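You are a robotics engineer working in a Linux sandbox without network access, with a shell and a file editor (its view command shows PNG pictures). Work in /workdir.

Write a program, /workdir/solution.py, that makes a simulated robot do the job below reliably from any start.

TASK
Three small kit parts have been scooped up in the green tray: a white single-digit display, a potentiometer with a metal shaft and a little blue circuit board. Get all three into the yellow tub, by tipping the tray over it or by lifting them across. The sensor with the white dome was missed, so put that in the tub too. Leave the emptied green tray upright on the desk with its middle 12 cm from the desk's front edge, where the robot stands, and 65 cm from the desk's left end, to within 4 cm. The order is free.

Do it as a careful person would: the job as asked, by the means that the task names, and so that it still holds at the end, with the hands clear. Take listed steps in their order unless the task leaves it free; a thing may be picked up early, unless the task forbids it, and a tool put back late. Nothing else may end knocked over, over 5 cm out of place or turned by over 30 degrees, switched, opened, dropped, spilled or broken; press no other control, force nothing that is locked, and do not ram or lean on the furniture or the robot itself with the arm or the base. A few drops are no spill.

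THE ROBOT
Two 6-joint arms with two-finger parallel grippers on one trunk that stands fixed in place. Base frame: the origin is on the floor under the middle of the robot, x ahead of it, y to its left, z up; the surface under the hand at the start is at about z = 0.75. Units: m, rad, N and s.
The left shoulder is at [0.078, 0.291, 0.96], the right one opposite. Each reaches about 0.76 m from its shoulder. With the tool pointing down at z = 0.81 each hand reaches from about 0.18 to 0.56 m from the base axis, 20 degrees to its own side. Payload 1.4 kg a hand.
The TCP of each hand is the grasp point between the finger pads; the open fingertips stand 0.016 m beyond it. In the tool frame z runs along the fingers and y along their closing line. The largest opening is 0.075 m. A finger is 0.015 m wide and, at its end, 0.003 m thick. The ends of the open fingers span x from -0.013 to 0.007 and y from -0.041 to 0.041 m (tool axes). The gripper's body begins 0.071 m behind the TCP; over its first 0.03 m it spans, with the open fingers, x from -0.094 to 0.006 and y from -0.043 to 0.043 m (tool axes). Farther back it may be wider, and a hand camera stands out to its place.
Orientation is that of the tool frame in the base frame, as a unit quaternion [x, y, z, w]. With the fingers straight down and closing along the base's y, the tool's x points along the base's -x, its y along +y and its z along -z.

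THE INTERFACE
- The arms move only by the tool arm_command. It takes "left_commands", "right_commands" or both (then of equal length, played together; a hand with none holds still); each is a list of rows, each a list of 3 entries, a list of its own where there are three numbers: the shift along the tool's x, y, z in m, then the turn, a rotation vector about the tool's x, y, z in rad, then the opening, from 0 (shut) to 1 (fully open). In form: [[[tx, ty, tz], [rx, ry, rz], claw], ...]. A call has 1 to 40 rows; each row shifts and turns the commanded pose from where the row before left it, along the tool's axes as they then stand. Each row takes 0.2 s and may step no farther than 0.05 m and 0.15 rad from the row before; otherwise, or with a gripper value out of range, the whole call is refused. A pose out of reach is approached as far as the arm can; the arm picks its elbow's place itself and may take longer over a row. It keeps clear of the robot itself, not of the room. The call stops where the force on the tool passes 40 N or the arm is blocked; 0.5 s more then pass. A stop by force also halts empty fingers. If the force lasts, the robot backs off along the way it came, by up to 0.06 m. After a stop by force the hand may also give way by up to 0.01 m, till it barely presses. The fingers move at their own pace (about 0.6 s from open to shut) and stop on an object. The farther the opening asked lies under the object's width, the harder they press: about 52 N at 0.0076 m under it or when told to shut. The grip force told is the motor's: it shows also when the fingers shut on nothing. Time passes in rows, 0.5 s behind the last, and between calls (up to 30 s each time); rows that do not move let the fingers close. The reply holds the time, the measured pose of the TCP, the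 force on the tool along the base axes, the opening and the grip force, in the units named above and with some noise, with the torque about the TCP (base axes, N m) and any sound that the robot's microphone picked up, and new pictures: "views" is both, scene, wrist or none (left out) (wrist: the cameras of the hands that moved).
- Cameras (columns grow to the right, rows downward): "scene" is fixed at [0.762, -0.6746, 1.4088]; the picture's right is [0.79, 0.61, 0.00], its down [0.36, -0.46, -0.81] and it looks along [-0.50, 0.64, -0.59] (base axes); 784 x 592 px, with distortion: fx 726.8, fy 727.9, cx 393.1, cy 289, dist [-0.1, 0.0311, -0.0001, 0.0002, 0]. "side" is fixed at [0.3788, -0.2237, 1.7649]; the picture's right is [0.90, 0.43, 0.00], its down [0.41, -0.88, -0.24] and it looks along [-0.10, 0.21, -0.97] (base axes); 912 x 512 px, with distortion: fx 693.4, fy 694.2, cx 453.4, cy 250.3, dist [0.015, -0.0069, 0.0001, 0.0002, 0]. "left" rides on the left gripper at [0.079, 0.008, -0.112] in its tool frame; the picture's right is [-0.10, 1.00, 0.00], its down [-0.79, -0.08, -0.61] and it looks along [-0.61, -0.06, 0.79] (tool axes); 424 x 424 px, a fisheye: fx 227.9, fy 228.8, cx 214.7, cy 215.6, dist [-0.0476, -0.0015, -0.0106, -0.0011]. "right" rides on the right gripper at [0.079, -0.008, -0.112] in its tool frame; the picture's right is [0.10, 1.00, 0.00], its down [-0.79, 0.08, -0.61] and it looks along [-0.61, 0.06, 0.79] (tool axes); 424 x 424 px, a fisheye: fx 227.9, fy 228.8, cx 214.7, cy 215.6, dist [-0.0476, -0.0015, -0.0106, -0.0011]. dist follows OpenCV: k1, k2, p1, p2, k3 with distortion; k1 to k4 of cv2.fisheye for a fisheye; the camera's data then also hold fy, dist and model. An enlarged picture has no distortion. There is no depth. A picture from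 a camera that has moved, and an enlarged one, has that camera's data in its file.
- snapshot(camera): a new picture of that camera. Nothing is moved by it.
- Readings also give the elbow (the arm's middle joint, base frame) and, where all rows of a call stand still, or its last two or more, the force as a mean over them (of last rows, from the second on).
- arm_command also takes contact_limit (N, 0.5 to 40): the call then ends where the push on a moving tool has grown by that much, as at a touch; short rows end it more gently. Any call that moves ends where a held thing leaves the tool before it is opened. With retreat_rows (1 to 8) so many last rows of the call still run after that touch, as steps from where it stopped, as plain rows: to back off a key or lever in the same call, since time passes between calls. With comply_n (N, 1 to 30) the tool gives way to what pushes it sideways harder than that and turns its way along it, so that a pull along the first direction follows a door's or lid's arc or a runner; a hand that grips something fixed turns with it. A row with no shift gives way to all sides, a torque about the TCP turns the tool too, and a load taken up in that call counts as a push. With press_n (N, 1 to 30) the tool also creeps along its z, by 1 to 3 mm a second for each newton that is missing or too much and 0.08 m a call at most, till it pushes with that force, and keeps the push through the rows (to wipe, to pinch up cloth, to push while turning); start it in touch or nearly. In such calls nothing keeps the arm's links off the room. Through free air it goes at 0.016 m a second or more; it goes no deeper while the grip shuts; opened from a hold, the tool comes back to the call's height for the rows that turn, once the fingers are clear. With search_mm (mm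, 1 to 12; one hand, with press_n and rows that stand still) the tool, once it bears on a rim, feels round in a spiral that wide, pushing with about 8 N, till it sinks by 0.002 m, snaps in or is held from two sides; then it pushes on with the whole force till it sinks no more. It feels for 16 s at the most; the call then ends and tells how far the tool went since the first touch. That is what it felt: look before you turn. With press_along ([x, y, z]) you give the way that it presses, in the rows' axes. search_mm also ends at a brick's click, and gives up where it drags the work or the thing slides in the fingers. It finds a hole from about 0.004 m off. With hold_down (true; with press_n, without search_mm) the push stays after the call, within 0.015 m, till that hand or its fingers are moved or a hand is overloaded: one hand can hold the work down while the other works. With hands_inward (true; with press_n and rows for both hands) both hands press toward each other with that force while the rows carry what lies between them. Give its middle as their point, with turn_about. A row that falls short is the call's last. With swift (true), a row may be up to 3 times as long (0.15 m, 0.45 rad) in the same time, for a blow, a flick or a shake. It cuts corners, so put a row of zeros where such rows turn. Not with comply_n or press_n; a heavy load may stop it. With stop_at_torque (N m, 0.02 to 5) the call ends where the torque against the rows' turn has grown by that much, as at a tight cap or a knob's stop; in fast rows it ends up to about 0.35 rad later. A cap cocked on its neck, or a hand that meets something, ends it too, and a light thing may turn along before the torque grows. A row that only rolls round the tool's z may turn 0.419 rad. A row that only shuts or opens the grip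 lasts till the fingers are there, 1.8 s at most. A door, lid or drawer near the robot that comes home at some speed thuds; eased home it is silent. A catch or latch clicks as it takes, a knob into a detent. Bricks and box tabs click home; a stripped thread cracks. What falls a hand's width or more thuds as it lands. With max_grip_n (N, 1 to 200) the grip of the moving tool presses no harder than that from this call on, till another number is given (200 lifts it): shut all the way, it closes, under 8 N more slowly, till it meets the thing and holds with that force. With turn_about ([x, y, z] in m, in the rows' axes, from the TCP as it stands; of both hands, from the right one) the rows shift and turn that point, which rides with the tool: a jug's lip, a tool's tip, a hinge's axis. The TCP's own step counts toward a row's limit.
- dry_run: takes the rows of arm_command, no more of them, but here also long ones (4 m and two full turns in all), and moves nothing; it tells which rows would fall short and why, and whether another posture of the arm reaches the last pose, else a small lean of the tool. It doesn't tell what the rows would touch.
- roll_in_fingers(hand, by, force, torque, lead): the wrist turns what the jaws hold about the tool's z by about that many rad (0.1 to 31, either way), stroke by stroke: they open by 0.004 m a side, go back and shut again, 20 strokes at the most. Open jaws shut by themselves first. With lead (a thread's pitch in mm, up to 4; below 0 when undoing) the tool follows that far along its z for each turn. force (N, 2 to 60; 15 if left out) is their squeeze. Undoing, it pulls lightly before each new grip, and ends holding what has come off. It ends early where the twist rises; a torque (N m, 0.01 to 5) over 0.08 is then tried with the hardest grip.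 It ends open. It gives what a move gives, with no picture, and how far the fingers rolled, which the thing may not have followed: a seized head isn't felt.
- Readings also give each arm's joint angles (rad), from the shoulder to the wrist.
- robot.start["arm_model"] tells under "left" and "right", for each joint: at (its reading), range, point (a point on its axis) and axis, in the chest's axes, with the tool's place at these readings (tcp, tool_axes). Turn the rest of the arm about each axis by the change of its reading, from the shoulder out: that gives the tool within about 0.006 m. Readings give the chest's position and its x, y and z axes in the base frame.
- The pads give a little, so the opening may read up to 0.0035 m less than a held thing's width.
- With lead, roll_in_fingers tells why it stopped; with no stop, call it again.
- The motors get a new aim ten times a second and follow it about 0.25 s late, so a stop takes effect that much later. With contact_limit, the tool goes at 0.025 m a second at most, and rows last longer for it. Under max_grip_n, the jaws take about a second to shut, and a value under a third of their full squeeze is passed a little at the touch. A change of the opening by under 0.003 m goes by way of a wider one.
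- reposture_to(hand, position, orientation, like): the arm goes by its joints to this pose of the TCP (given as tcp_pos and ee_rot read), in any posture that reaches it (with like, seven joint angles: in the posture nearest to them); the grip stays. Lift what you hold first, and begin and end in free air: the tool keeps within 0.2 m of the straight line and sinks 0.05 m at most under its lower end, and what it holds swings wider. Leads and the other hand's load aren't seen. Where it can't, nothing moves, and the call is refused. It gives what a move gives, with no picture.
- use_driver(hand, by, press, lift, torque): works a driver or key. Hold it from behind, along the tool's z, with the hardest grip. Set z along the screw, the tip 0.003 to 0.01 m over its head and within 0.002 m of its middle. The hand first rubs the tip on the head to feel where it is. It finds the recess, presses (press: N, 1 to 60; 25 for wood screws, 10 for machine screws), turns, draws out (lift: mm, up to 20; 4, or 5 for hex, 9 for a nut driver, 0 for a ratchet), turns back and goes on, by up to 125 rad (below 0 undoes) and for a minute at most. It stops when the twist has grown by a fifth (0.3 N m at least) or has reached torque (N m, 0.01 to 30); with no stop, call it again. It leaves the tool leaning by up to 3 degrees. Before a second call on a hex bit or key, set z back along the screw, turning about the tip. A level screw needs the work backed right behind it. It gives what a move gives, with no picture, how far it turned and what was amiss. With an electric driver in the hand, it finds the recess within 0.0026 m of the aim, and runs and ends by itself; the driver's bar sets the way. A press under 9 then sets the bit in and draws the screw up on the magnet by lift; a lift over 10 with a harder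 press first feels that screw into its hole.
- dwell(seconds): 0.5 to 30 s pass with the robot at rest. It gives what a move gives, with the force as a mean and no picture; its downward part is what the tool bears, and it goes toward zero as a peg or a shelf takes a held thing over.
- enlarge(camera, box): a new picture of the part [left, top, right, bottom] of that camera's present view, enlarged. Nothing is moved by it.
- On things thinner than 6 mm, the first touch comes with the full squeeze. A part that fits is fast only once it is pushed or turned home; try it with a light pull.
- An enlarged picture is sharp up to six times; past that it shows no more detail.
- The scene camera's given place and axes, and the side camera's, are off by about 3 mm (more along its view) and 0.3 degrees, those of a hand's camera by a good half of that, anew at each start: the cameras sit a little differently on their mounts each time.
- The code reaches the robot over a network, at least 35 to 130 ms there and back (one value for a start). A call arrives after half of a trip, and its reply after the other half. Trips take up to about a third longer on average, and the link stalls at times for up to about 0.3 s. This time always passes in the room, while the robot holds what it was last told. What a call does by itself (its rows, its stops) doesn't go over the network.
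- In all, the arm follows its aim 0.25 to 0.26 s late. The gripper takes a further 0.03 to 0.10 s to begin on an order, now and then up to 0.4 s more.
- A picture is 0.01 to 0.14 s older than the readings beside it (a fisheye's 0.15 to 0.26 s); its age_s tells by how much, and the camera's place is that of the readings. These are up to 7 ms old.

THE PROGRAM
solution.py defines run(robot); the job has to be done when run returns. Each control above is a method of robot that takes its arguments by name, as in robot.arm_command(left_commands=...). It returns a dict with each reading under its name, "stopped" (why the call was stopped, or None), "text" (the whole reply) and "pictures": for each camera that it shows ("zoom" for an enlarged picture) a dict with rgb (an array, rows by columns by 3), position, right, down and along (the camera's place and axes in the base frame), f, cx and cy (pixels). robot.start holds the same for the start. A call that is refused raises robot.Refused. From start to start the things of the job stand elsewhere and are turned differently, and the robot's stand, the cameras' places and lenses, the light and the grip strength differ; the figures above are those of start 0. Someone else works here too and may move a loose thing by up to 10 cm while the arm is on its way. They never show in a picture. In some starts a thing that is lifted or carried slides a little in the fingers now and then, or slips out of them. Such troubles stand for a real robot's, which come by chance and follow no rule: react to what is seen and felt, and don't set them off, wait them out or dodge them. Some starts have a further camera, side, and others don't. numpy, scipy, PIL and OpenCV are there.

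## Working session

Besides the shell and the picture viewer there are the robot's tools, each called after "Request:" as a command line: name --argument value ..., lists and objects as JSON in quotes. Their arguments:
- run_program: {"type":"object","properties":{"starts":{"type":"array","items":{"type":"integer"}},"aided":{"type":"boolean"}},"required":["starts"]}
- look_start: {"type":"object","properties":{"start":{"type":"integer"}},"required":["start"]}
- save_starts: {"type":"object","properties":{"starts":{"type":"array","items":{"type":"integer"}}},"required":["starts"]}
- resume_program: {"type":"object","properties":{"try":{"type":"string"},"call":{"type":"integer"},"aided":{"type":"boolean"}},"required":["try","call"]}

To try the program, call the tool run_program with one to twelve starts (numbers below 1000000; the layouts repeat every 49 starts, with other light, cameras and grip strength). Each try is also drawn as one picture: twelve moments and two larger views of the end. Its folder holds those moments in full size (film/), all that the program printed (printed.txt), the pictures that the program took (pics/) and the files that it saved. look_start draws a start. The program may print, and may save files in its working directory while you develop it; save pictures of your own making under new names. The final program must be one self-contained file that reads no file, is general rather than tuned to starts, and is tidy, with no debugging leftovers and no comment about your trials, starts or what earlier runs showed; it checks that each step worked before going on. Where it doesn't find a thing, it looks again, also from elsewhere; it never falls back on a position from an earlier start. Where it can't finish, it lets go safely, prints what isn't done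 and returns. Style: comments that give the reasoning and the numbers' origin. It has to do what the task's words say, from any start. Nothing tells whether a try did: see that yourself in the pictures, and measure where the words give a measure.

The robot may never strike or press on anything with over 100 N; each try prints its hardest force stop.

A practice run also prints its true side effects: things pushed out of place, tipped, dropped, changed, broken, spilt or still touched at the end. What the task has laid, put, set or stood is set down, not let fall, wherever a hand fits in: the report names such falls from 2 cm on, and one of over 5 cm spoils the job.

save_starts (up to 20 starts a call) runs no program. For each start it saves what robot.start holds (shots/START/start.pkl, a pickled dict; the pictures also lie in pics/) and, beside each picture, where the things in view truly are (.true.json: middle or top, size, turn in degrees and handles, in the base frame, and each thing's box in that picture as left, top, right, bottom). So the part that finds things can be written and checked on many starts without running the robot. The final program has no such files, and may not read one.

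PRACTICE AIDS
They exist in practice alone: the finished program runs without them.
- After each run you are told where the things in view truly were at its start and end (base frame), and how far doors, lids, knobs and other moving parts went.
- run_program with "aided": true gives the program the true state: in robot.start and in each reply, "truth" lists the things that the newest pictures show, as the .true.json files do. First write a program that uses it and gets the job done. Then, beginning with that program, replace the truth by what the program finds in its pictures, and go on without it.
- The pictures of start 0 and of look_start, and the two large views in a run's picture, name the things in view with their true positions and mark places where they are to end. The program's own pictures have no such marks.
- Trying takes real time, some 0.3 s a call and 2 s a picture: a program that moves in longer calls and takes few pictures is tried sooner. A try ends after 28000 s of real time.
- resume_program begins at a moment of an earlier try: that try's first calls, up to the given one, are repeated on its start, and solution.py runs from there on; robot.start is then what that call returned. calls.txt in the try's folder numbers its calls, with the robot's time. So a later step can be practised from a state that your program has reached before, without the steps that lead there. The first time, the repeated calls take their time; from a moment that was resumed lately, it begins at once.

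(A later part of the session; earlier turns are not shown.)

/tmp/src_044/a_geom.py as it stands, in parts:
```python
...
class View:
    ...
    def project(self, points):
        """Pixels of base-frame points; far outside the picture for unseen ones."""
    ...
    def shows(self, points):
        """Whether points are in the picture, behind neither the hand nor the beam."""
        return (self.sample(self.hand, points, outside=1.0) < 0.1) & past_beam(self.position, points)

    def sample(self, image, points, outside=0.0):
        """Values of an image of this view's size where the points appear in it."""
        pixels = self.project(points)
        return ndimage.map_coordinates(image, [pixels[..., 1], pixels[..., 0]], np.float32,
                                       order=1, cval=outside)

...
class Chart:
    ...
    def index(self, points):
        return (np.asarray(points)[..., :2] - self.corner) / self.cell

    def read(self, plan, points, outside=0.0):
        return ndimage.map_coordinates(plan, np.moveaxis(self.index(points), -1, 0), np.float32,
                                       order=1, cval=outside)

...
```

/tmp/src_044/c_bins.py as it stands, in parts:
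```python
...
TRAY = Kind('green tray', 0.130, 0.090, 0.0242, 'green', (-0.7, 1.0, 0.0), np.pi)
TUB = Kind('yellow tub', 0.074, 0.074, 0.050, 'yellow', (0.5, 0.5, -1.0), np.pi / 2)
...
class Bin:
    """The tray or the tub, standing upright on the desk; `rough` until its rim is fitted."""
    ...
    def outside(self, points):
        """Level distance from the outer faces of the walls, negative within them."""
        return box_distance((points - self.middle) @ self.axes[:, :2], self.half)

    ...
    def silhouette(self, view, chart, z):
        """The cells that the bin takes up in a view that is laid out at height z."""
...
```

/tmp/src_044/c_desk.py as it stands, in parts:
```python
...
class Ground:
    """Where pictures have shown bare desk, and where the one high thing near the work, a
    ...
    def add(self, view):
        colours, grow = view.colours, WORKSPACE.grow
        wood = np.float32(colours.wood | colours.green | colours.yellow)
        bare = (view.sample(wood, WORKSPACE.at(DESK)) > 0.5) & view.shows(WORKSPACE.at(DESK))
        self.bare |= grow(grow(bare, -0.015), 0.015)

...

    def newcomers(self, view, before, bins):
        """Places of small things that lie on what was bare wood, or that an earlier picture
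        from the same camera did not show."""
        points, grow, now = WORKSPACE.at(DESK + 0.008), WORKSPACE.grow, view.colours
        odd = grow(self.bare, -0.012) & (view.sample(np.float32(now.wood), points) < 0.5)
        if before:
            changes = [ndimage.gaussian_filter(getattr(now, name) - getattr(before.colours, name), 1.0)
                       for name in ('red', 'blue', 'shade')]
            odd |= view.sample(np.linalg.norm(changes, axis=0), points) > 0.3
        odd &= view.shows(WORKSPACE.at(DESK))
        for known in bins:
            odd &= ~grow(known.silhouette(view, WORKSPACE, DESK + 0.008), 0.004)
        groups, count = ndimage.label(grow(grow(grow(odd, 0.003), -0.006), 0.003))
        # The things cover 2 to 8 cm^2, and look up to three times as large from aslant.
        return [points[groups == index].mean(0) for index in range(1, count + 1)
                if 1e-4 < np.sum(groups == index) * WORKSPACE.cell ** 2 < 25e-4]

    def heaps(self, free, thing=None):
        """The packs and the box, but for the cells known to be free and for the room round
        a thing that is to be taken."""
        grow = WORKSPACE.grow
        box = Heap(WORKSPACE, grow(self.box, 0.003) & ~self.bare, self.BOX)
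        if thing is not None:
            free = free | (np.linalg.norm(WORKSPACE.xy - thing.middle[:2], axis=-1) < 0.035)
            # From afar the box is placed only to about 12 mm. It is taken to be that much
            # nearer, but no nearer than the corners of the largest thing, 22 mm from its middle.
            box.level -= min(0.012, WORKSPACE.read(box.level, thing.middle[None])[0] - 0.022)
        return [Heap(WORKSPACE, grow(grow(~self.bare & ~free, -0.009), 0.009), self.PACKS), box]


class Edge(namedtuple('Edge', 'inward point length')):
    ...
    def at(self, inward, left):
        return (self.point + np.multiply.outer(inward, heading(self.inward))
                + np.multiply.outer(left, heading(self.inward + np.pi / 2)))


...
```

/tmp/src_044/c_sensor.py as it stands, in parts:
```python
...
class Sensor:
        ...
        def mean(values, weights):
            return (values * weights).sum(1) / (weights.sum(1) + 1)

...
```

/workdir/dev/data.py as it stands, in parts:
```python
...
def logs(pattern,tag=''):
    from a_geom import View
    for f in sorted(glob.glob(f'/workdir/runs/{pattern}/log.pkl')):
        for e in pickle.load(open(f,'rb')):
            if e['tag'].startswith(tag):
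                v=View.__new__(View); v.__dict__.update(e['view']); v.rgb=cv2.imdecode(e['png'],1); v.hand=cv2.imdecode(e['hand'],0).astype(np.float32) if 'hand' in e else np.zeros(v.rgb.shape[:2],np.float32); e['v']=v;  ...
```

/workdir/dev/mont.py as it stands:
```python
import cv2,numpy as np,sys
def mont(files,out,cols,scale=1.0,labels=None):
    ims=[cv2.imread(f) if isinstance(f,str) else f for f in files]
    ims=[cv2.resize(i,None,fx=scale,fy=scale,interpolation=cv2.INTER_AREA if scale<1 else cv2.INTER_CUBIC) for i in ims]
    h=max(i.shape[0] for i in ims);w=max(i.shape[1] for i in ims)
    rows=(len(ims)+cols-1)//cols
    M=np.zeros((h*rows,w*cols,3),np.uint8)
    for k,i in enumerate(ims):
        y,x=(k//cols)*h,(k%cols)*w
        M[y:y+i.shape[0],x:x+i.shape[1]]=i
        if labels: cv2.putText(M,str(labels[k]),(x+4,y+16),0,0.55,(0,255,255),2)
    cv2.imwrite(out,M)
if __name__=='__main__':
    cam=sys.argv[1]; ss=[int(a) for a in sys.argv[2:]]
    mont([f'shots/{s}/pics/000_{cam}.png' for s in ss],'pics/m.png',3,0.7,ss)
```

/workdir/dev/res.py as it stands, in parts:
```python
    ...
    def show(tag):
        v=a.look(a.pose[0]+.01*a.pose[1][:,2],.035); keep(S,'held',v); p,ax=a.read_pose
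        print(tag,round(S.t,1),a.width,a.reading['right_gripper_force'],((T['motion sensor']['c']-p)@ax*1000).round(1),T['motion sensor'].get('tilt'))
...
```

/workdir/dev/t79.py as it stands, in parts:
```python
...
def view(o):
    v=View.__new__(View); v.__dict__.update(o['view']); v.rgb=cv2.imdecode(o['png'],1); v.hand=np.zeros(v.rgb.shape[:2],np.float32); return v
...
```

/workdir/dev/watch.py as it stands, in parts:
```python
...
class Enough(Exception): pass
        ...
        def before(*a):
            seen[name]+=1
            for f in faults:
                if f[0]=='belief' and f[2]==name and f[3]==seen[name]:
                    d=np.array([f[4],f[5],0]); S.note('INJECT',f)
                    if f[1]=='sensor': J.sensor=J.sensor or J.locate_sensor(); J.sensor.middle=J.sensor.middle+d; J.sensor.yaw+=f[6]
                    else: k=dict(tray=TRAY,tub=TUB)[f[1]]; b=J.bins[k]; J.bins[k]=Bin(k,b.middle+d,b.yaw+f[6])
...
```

```bash
cd /workdir; cat > /tmp/e.py <<'EOF'
s=open('/workdir/src/c_desk.py').read()
a=s.index("    def newcomers(self"); b=s.index("    def heaps(self")
s=s[:a]+'''    def newcomers(self, view, before, bins):
        """Places of small things that lie on what was bare wood, or that an earlier picture
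        from the same camera did not show."""
        points, grow, now = WORKSPACE.at(DESK + 0.008), WORKSPACE.grow, view.colours
        clear = view.shows(WORKSPACE.at(DESK))
        for known in bins:
            clear &= ~grow(known.silhouette(view, WORKSPACE, DESK + 0.008), 0.004)

        def patches(mask):
            return grow(grow(grow(mask & clear, 0.003), -0.006), 0.003)

        odd = patches(view.sample(np.float32(now.wood), points) < 0.5)
        # Seen from aslant, high things reach out over bare wood, but never apart from their feet.
        odd &= ~ndimage.binary_propagation(odd & ~self.bare, mask=odd)
        if before:
            new, old = (np.array([view.sample(ndimage.gaussian_filter(image, 1.0), points)
                                  for image in (colours.red, colours.blue, colours.shade)])
                        for colours in (now, before.colours))
            # Where a thing was taken away, the picture has changed too, but nothing stands out.
            around = ndimage.median_filter(new, footprint=np.pad(np.zeros((1, 15, 15)), ((0, 0), (1, 1), (1, 1)), constant_values=1))
            odd |= patches(np.linalg.norm([new - old, new - around], axis=1).min(0) > 0.3)
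        groups, count = ndimage.label(odd)
        # The things cover 2 to 8 cm^2, and look up to three times as large from aslant.
        return [points[groups == index].mean(0) for index in range(1, count + 1)
                if 1e-4 < np.sum(groups == index) * WORKSPACE.cell ** 2 < 25e-4]

'''+s[b:]
open('/workdir/src/c_desk.py','w').write(s)
EOF
python /tmp/e.py
cat > dev/t93.py <<'EOF'
# offline check of newcomers on logged wide / parked pictures
from data import *
from d_plan import *
import time
KEY=('motion sensor','single-digit display','potentiometer','motor driver board')
ims=[];lab=[]
for run in sys.argv[1].split(','):
  for f in sorted(glob.glob('/workdir/runs/'+run)):
    G=Ground(); before={}; used=Counter(); last=None; T0=None
    for e in logs(f.split('/')[-1]):
        v,T=e['v'],e['T']; tag=e['tag']
        bins=[Bin(k,T[n]['c'],np.radians(T[n]['yaw'])) for k,n in((TRAY,'parts tray'),(TUB,'spent cell tub')) if n in T]
        T0=T0 or T
        if tag.startswith('parked') and tag not in before: before[tag]=v; G.add(v); tray0=bins[0]
        elif tag.startswith('wide') and last.startswith('inspect') and used[tag]<2: used[tag]+=1; G.add(v)
        elif tag.startswith(('wide','parked')):
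            if np.linalg.norm(bins[0].middle-tray0.middle)>.02: G.bare|=tray0.outside(WORKSPACE.at(DESK))<0
            t=time.time(); P=G.newcomers(v,before.get(tag),bins); t=time.time()-t
            out=[n for n in KEY if n in T and all(b.outside(T[n]['c'])>0 for b in bins) and np.linalg.norm(T[n]['c']-T0.get(n,T[n])['c'])>.004 and T[n]['c'][2]<.79]
            good=[n[:6] for n in out if any(np.linalg.norm((p-T[n]['c'])[:2])<.025 for p in P)]
            false=[p[:2].round(2).tolist() for p in P if not any(np.linalg.norm((p-T[n]['c'])[:2])<.025 for n in out)]
            if out or false: print(e['run'],e['n'],tag,'out',[n[:6] for n in out],'found',good,'false',false)
            if len(sys.argv)>2 and str(e['n']) in sys.argv[2:]:
                i=v.rgb[...,::-1].copy()
                for p in P: cv2.circle(i,tuple(np.int32(v.project(p))),12,(0,0,255),1)
                ims.append(i); lab.append('%d'%e['n'])
        last=tag
if ims: mont(ims,'/tmp/a.png',2,1.0,lab)
EOF
cd dev; python t93.py '045_*'
```

```text
045_start0 8 parked scene out [] found [] false [[0.09, 0.68], [0.54, 0.42], [0.56, 0.67]]
045_start0 25 parked scene out [] found [] false [[0.54, 0.42], [0.56, 0.67]]
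045_start0 28 wide left out [] found [] false [[0.52, 0.43], [0.55, 0.7], [0.57, 0.6], [0.63, 0.48]]
045_start0 30 wide left out [] found [] false [[0.53, 0.43], [0.55, 0.7], [0.57, 0.61], [0.63, 0.48]]
045_start0 35 wide left out [] found [] false [[0.53, 0.43], [0.57, 0.6]]
045_start0 37 wide left out [] found [] false [[0.53, 0.43], [0.57, 0.61]]
045_start0 43 parked scene out [] found [] false [[0.09, 0.69], [0.54, 0.42], [0.56, 0.67]]
045_start0 77 wide left out ['single'] found [] false []
045_start0 82 parked scene out ['single'] found ['single'] false [[0.45, 0.09], [0.54, 0.42], [0.56, 0.67]]
045_start0 110 wide left out ['single'] found ['single'] false []
045_start0 142 parked scene out ['single'] found ['single'] false [[0.1, 0.68], [0.45, 0.1], [0.54, 0.42], [0.56, 0.67]]
045_start0 145 parked scene out ['single'] found ['single'] false [[0.45, 0.09], [0.54, 0.42], [0.56, 0.67]]
045_start0 162 parked scene out ['single'] found ['single'] false [[0.45, 0.08], [0.45, 0.11], [0.54, 0.42], [0.56, 0.67]]
045_start0 188 parked scene out [] found [] false [[0.45, 0.09], [0.54, 0.42], [0.56, 0.67]]
045_start0 199 parked scene out [] found [] false [[0.45, 0.09], [0.54, 0.42], [0.56, 0.67]]
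045_start0 202 parked scene out [] found [] false [[0.45, 0.08], [0.45, 0.11], [0.54, 0.42], [0.56, 0.67]]
045_start0 228 parked scene out [] found [] false [[0.45, 0.09], [0.54, 0.42], [0.56, 0.67]]
045_start0 231 parked scene out [] found [] false [[0.45, 0.1], [0.54, 0.42], [0.56, 0.67]]
045_start0 237 wide right out [] found [] false [[0.49, 0.59]]
045_start0 252 parked scene out [] found [] false [[0.45, 0.09], [0.54, 0.42], [0.56, 0.67]]
045_start0 255 parked scene out [] found [] false [[0.45, 0.09], [0.54, 0.42], [0.56, 0.67]]
045_start0 279 wide right out ['motion'] found [] false [[0.49, 0.59]]
045_start0 284 parked scene out ['motion'] found ['motion'] false [[0.45, 0.1], [0.54, 0.42], [0.56, 0.67]]
045_start0 318 parked scene out [] found [] false [[0.45, 0.1], [0.54, 0.42], [0.56, 0.67], [0.61, -0.1], [0.63, -0.21], [0.64, -0.12]]
045_start12 25 parked scene out [] found [] false [[0.15, -0.14], [0.56, -0.01], [0.88, 0.06]]
045_start12 30 wide left out [] found [] false [[0.59, 0.08]]
045_start12 35 wide left out [] found [] false [[0.26, 0.26]]
045_start12 37 wide left out [] found [] false [[0.26, 0.26]]
045_start12 43 parked scene out [] found [] false [[0.15, -0.32], [0.15, -0.14], [0.19, -0.1], [0.55, -0.0], [0.88, 0.06]]
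045_start12 78 wide left out [] found [] false [[0.33, -0.24], [0.34, -0.25], [0.41, -0.15]]
045_start12 83 parked scene out [] found [] false [[0.15, -0.14], [0.19, -0.09], [0.55, -0.01]]
045_start12 141 wide left out ['potent'] found [] false []
045_start12 146 parked scene out ['potent'] found ['potent'] false [[0.15, -0.14], [0.55, -0.01], [0.62, 0.04], [0.88, 0.06]]
045_start12 179 parked scene out ['potent'] found ['potent'] false [[0.15, -0.14], [0.55, -0.01], [0.59, 0.0], [0.88, 0.06]]
045_start12 182 parked scene out ['potent'] found ['potent'] false [[0.15, -0.14], [0.2, -0.09], [0.55, -0.01], [0.59, 0.01], [0.87, 0.06]]
045_start12 199 parked scene out ['potent'] found ['potent'] false [[0.15, -0.14], [0.23, 0.34], [0.24, 0.29], [0.27, 0.34], [0.55, -0.01], [0.59, 0.01], [0.88, 0.06]]
045_start12 236 parked scene out [] found [] false [[0.15, -0.14], [0.23, 0.35], [0.27, 0.33], [0.55, -0.01], [0.59, 0.01], [0.87, 0.06]]
045_start12 263 wide right out ['motion'] found ['motion'] false []
045_start12 268 parked scene out ['motion'] found ['motion'] false [[0.12, -0.73], [0.23, 0.35], [0.24, 0.3], [0.27, 0.34], [0.55, -0.01], [0.64, -0.29], [0.66, -0.33], [0.7, -0.4]]
045_start12 278 parked scene out ['motion'] found ['motion'] false [[0.13, -0.73], [0.15, -0.14], [0.22, 0.34], [0.2, -0.09], [0.28, 0.34], [0.55, -0.01], [0.59, 0.0], [0.64, -0.29], [0.66, -0.33], [0.7, -0.4]]
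045_start12 285 parked scene out ['motion'] found ['motion'] false [[0.13, -0.73], [0.15, -0.14], [0.23, 0.35], [0.28, 0.34], [0.55, -0.01], [0.59, 0.01], [0.64, -0.29], [0.65, -0.33], [0.7, -0.4]]
045_start12 320 parked scene out [] found [] false [[0.13, -0.73], [0.15, -0.14], [0.23, 0.35], [0.27, 0.33], [0.55, -0.01], [0.64, -0.29], [0.66, -0.33], [0.7, -0.4], [0.88, 0.06]]
045_start3 110 wide left out [] found [] false [[0.2, -0.05]]
045_start3 115 parked scene out [] found [] false [[0.5, 0.11]]
045_start3 154 parked scene out [] found [] false [[0.5, 0.11]]
045_start3 157 parked scene out [] found [] false [[0.5, 0.11]]
045_start3 174 parked scene out [] found [] false [[0.5, 0.11]]
045_start3 185 parked scene out [] found [] false [[0.5, 0.11]]
045_start3 188 parked scene out [] found [] false [[0.2, 0.09], [0.5, 0.11]]
045_start3 200 parked scene out [] found [] false [[0.5, 0.11]]
045_start3 203 parked scene out [] found [] false [[0.5, 0.11]]
045_start3 209 wide right out [] found [] false [[0.2, 0.31]]
045_start3 212 wide right out [] found [] false [[0.2, 0.22], [0.23, 0.27], [0.25, 0.31], [0.27, 0.33], [0.3, 0.39]]
045_start3 220 parked scene out [] found [] false [[0.5, 0.11]]
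045_start3 223 parked scene out [] found [] false [[0.5, 0.11]]
045_start3 226 wide right out [] found [] false [[0.2, -0.18]]
045_start3 233 parked scene out [] found [] false [[0.5, 0.11]]
045_start3 236 parked scene out [] found [] false [[0.5, 0.11]]
045_start3 244 wide left out [] found [] false [[0.85, 0.41]]
045_start3 303 wide right out ['motion'] found [] false []
045_start3 308 parked scene out ['motion'] found ['motion'] false [[0.5, 0.11], [0.66, -0.11], [0.69, -0.11], [0.75, -0.1]]
045_start3 318 parked scene out ['motion'] found ['motion'] false [[0.5, 0.11], [0.66, -0.11], [0.69, -0.11], [0.74, -0.09], [0.76, -0.12]]
045_start3 325 parked scene out ['motion'] found ['motion'] false [[0.2, 0.1], [0.5, 0.11], [0.66, -0.11], [0.7, -0.11], [0.74, -0.09], [0.76, -0.12]]
045_start3 361 parked scene out [] found [] false [[0.5, 0.11], [0.66, -0.11], [0.69, -0.11], [0.74, -0.09], [0.76, -0.13]]
045_start6 30 wide left out [] found [] false [[0.29, 0.18], [0.32, 0.09], [0.35, 0.26], [0.39, 0.3]]
045_start6 32 wide left out [] found [] false [[0.29, 0.18], [0.32, 0.08], [0.35, 0.26], [0.39, 0.3]]
045_start6 37 wide left out [] found [] false [[0.33, 0.19], [0.34, -0.18], [0.35, 0.22], [0.73, -0.06]]
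045_start6 39 wide left out [] found [] false [[0.35, 0.21], [0.34, -0.18], [0.73, -0.07]]
045_start6 162 wide right out ['motor '] found [] false []
045_start6 167 parked scene out ['motor '] found ['motor '] false []
045_start6 177 parked scene out ['motor '] found ['motor '] false [[0.45, -0.26]]
045_start6 222 wide right out [] found [] false [[0.58, -0.03]]
045_start6 245 wide right out ['motion'] found [] false [[0.87, -0.33]]
045_start6 252 parked scene out ['motion'] found ['motion'] false [[0.48, -0.59], [0.49, -0.55]]
045_start6 291 parked scene out [] found [] false [[0.37, -0.61], [0.42, -0.59], [0.42, -0.52], [0.45, -0.27], [0.46, -0.54], [0.46, -0.62], [0.48, -0.59], [0.51, -0.55], [0.54, -0.55], [0.57, -0.49]]
```

```bash
cd /workdir/dev; python - <<'EOF'
from data import *
ims=[];lab=[]
for run in('045_start3','045_start6'):
    E=[e for e in logs(run,'parked')]
    a,b=E[0]['v'].rgb,E[-1]['v'].rgb
    d=np.uint8(np.clip(128+2*(b.astype(int)-a),0,255))
    ims+=[b[...,::-1].copy(),d[...,::-1].copy()]; lab+=[run,'diff']
mont(ims,'/tmp/a.png',2,1.0,lab)
EOF
```

```text
(no output)
```

View /tmp/a.png

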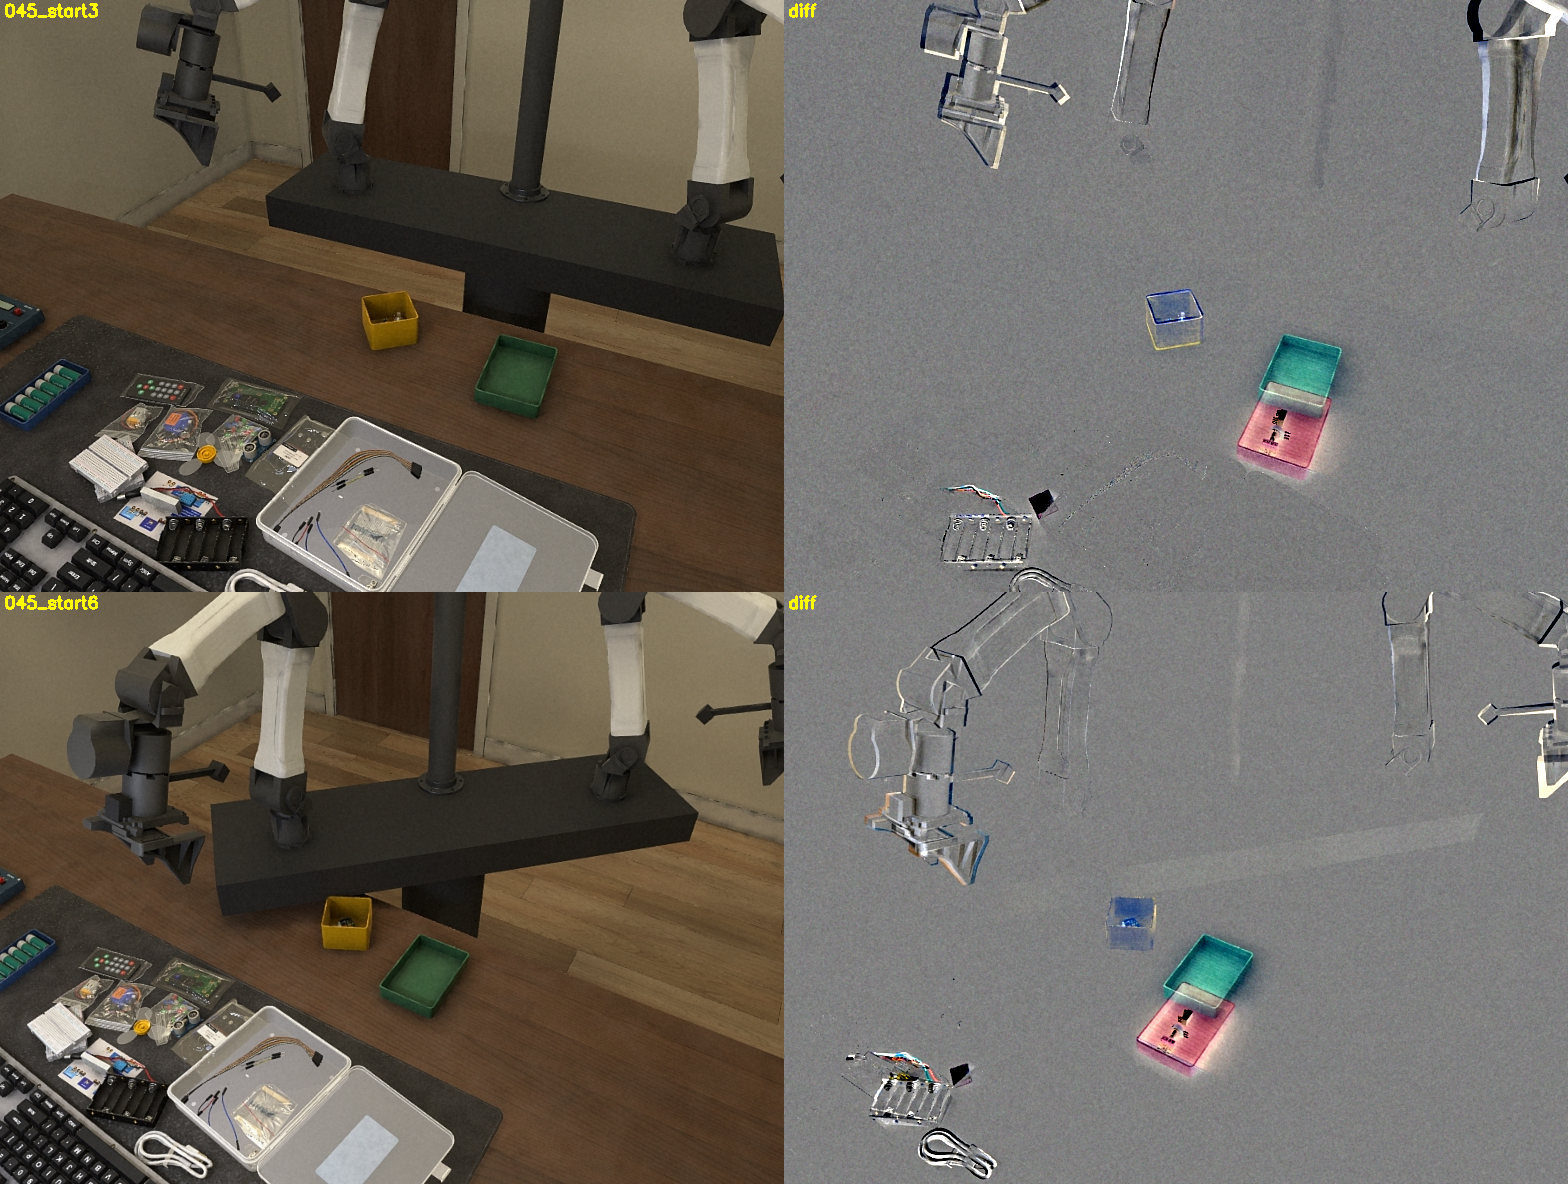

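```bash
cd /workdir/dev; sed -n 134,170p ../runs/045_start3/notes.txt | cut -c1-170; python - <<'EOF'
from data import *
ims=[];lab=[]
for run in('045_start3','045_start6'):
    for e in logs(run,'zoom r'):
        if len(e['at'])==2 and e['at'][1]==.04 and len(ims)<12:
            i=cv2.resize(e['v'].rgb[::-1,::-1,::-1],(390,390)); ims.append(i); lab.append(run[4:]+' %d'%e['n'])
mont(ims,'/tmp/a.png',4,1.0,lab)
EOF
```

```text
406.2 #229 == recover
411.0 #233 survey [-1.1  5.8] 0.4 [-1.4  6.6] -0.0
411.0 #233 == take_sensor
411.0 #236 survey [-1.   5.8] 0.4 [-1.5  6.5] 0.0
411.0 #237   fit_sensor [ 0.689  -0.494   0.7621] 0.36
411.0 #238   fit_sensor [ 0.611  -0.494   0.7621] 0.37
411.0 #239   fit_sensor [ 0.671  -0.104   0.7621] 0.5
411.0 #240   fit_sensor [ 0.644  -0.494   0.7621] 0.38
411.0 #241   fit_sensor [ 0.584  -0.155   0.7621] 0.44
442.0 #246   fit_sensor [ 0.68   -0.188   0.7621] 0.42
443.8 #248   fit_sensor [ 0.719  -0.218   0.7621] 0.17
445.8 #250   fit_sensor [ 0.779  -0.305   0.7621] 0.19
447.8 #252   fit_sensor [ 0.701  -0.173   0.7621] 0.38
449.6 #254   fit_sensor [ 0.833  -0.308   0.7621] 0.21
465.4 #259   fit_sensor [ 0.65   -0.485   0.7621] 0.38
467.3 #261   fit_sensor [ 0.686  -0.491   0.7621] 0.42
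469.2 #263   fit_sensor [ 0.614  -0.485   0.7621] 0.34
471.0 #265   fit_sensor [ 0.707  -0.164   0.7621] 0.39
472.8 #267   fit_sensor [ 0.686  -0.179   0.7621] 0.37
490.6 #272   fit_sensor [ 0.647  -0.509   0.7621] 0.35
492.5 #274   fit_sensor [ 0.611  -0.506   0.7621] 0.35
494.4 #276   fit_sensor [ 0.68   -0.509   0.7621] 0.36
496.4 #278   fit_sensor [ 0.668  -0.107   0.7621] 0.71
513.9 #282   fit_sensor [ 0.6698 -0.1054  0.7621] 0.81
513.9 #282   sharp ('0.51', array([ 1.5,  0.2, -1.5]), np.float64(0.3))
513.9 #282 sight 0.51 [ 0.6697 -0.1045  0.7607] 146.0
519.7 #285   fit_sensor [ 0.6697 -0.1045  0.7607] 0.64
519.7 #285   sharp ('0.51', array([-1.1, -1.5,  0.8]), np.float64(-0.4))
519.7 #285 sight 0.51 [ 0.6698 -0.106   0.7612] 145.0
527.1 #290 approach right 0.7   3.5 y  38 t 49 r  -1 o 38.1 err [ 0.5  0.3 -0.4] bend 0.59
528.2 #292   sharp ('0.42', array([ 1. ,  1.8, -0.1]), np.float64(0.1))
528.2 #292   tracked ('0.42', array([-1.4,  3.3, -0.1]), np.float64(0.1))
534.0 #296   fingers 0.0 0.0244
535.5 #297    MOVED motion sensor [ 0.67  -0.108  0.765] -> [ 0.664 -0.117  0.779] -34.0 0
537.5 #298 == deliver
540.7 #299    MOVED motion sensor [ 0.662 -0.119  0.833] -> [ 0.564 -0.092  0.837] -39.0 8
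540.7 #299 INJECT ('drop', 'sensor', 1, 'carry', 0.3) [ 0.5582 -0.0921  0.8414]
```

View /tmp/a.png

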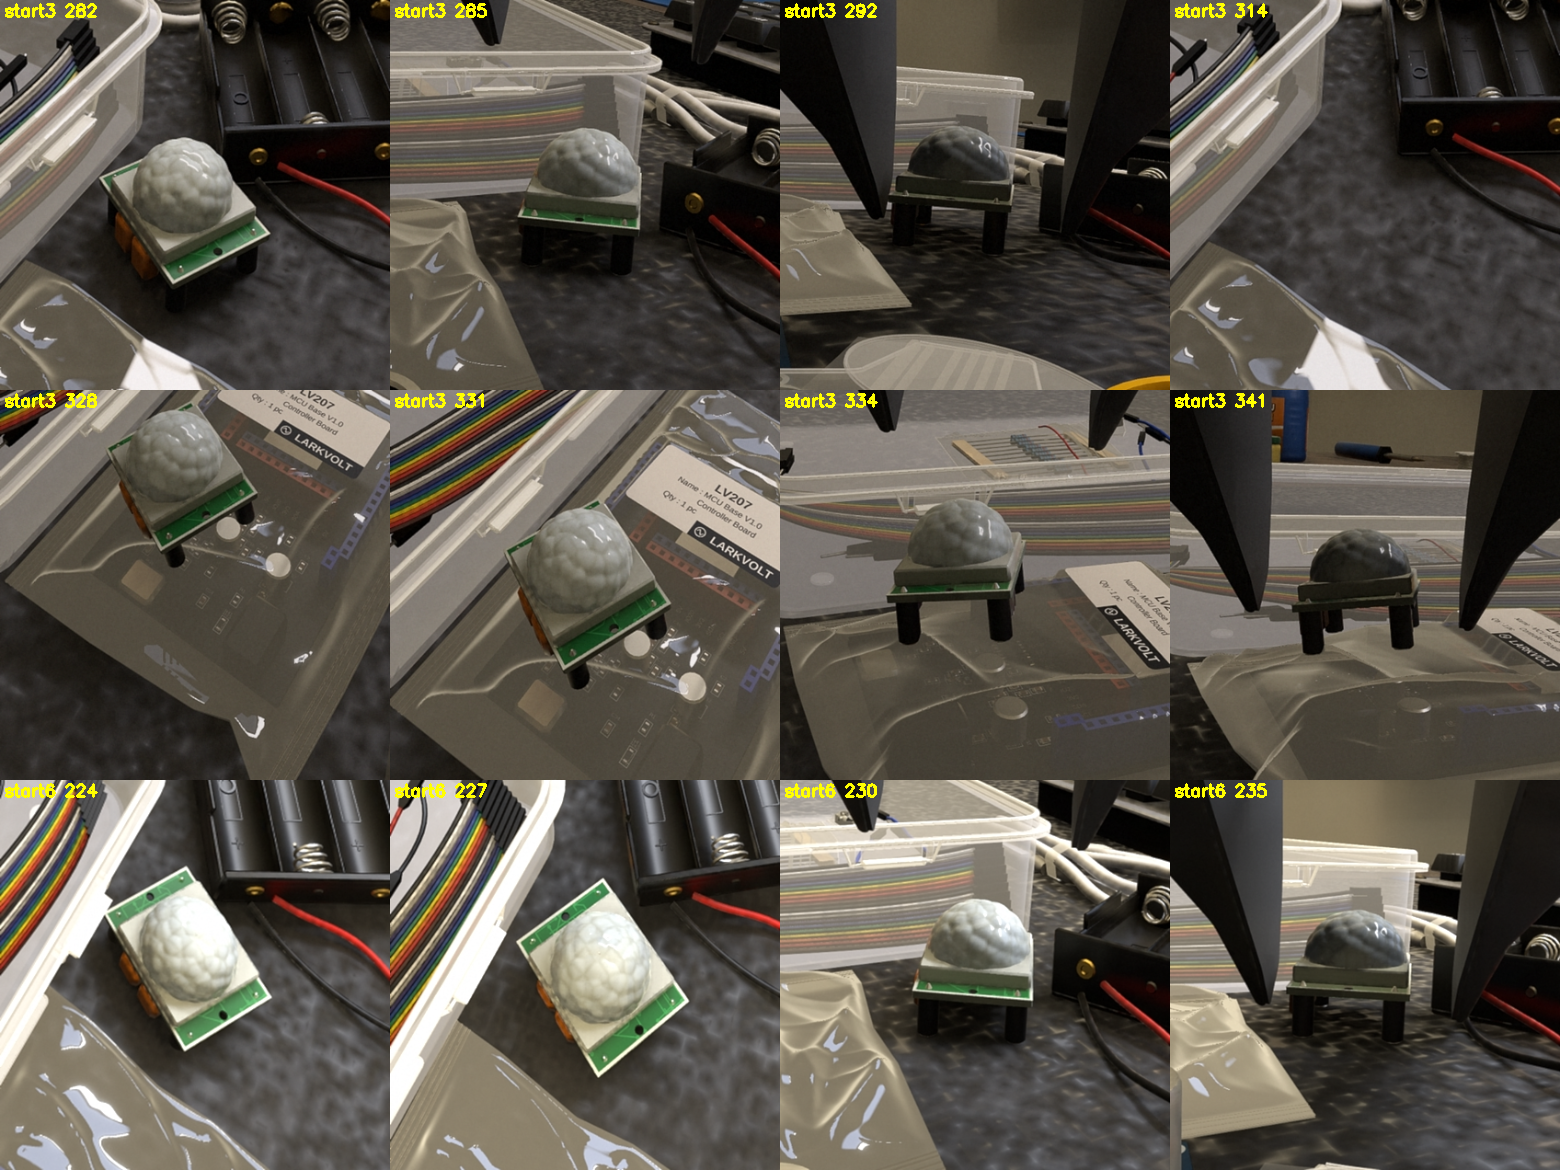

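```bash
cd /workdir/dev; grep -h "stray\|MOVED motion" ../runs/045_start12/notes.txt ../runs/045_start6/notes.txt | cut -c1-150; python - <<'EOF'
from data import *
ims=[];lab=[]
for run in('045_start*',):
    for e in logs(run,'zoom '):
        if len(e['at'])==2 and e['at'][1]==.06:
            i=cv2.resize(e['v'].rgb[::-1,::-1,::-1],(260,260)); ims.append(i); lab.append(e['run'][4:]+' %d'%e['n'])
mont(ims,'/tmp/a.png',6,1.0,lab)
EOF
```

```text
368.5 #202 stray [ 0.4865 -0.0024  0.758 ] [ 0.482  -0.0061  0.756 ] 318
374.0 #205 stray [ 0.4865 -0.0024  0.758 ] [0.4904 0.005  0.756 ] 145
378.7 #208 stray [ 0.4865 -0.0024  0.758 ] [ 0.476  -0.0139  0.756 ] 187
382.1 #211 stray [ 0.4865 -0.0024  0.758 ] [ 0.4804 -0.0097  0.756 ] 292
467.5 #257    MOVED motion sensor [ 0.645 -0.301  0.764] -> [ 0.64  -0.304  0.785] -79.0 1
474.6 #259    MOVED motion sensor [ 0.64  -0.305  0.834] -> [ 0.457 -0.051  0.846] -28.0 20
476.2 #260    MOVED motion sensor [ 0.457 -0.051  0.846] -> [ 0.459 -0.07   0.762] -37.0 0
572.5 #303    MOVED motion sensor [ 0.459 -0.07   0.762] -> [ 0.456 -0.072  0.78 ] -37.0 0
580.4 #305    MOVED motion sensor [ 0.456 -0.073  0.83 ] -> [ 0.366 -0.026  0.853] -12.0 11
583.2 #308    MOVED motion sensor [ 0.366 -0.026  0.853] -> [ 0.36  -0.028  0.829] -11.0 13
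590.0 #312    MOVED motion sensor [ 0.363 -0.025  0.781] -> [ 0.36  -0.023  0.774] -15.0 34
318.9 #180 stray [ 0.2811 -0.1928  0.758 ] [ 0.2745 -0.1912  0.756 ] 652
324.6 #183 stray [ 0.2811 -0.1928  0.758 ] [ 0.2739 -0.1887  0.756 ] 823
438.3 #240    MOVED motion sensor [ 0.433 -0.514  0.765] -> [ 0.428 -0.519  0.782] -79.0 0
496.2 #271    MOVED motion sensor [ 0.43  -0.52   0.764] -> [ 0.427 -0.522  0.765] -66.0 2
497.7 #272    MOVED motion sensor [ 0.427 -0.522  0.765] -> [ 0.423 -0.526  0.784] -66.0 2
506.5 #274    MOVED motion sensor [ 0.423 -0.528  0.834] -> [ 0.216 -0.237  0.854] -105.0 23
509.4 #277    MOVED motion sensor [ 0.216 -0.237  0.854] -> [ 0.213 -0.237  0.834] -106.0 24
513.9 #280    MOVED motion sensor [ 0.217 -0.237  0.834] -> [ 0.221 -0.235  0.786] -106.0 23
514.9 #281    MOVED motion sensor [ 0.221 -0.235  0.786] -> [ 0.216 -0.237  0.785] -106.0 24
516.5 #282    MOVED motion sensor [ 0.216 -0.237  0.785] -> [ 0.223 -0.248  0.77 ] -164.0 89
```

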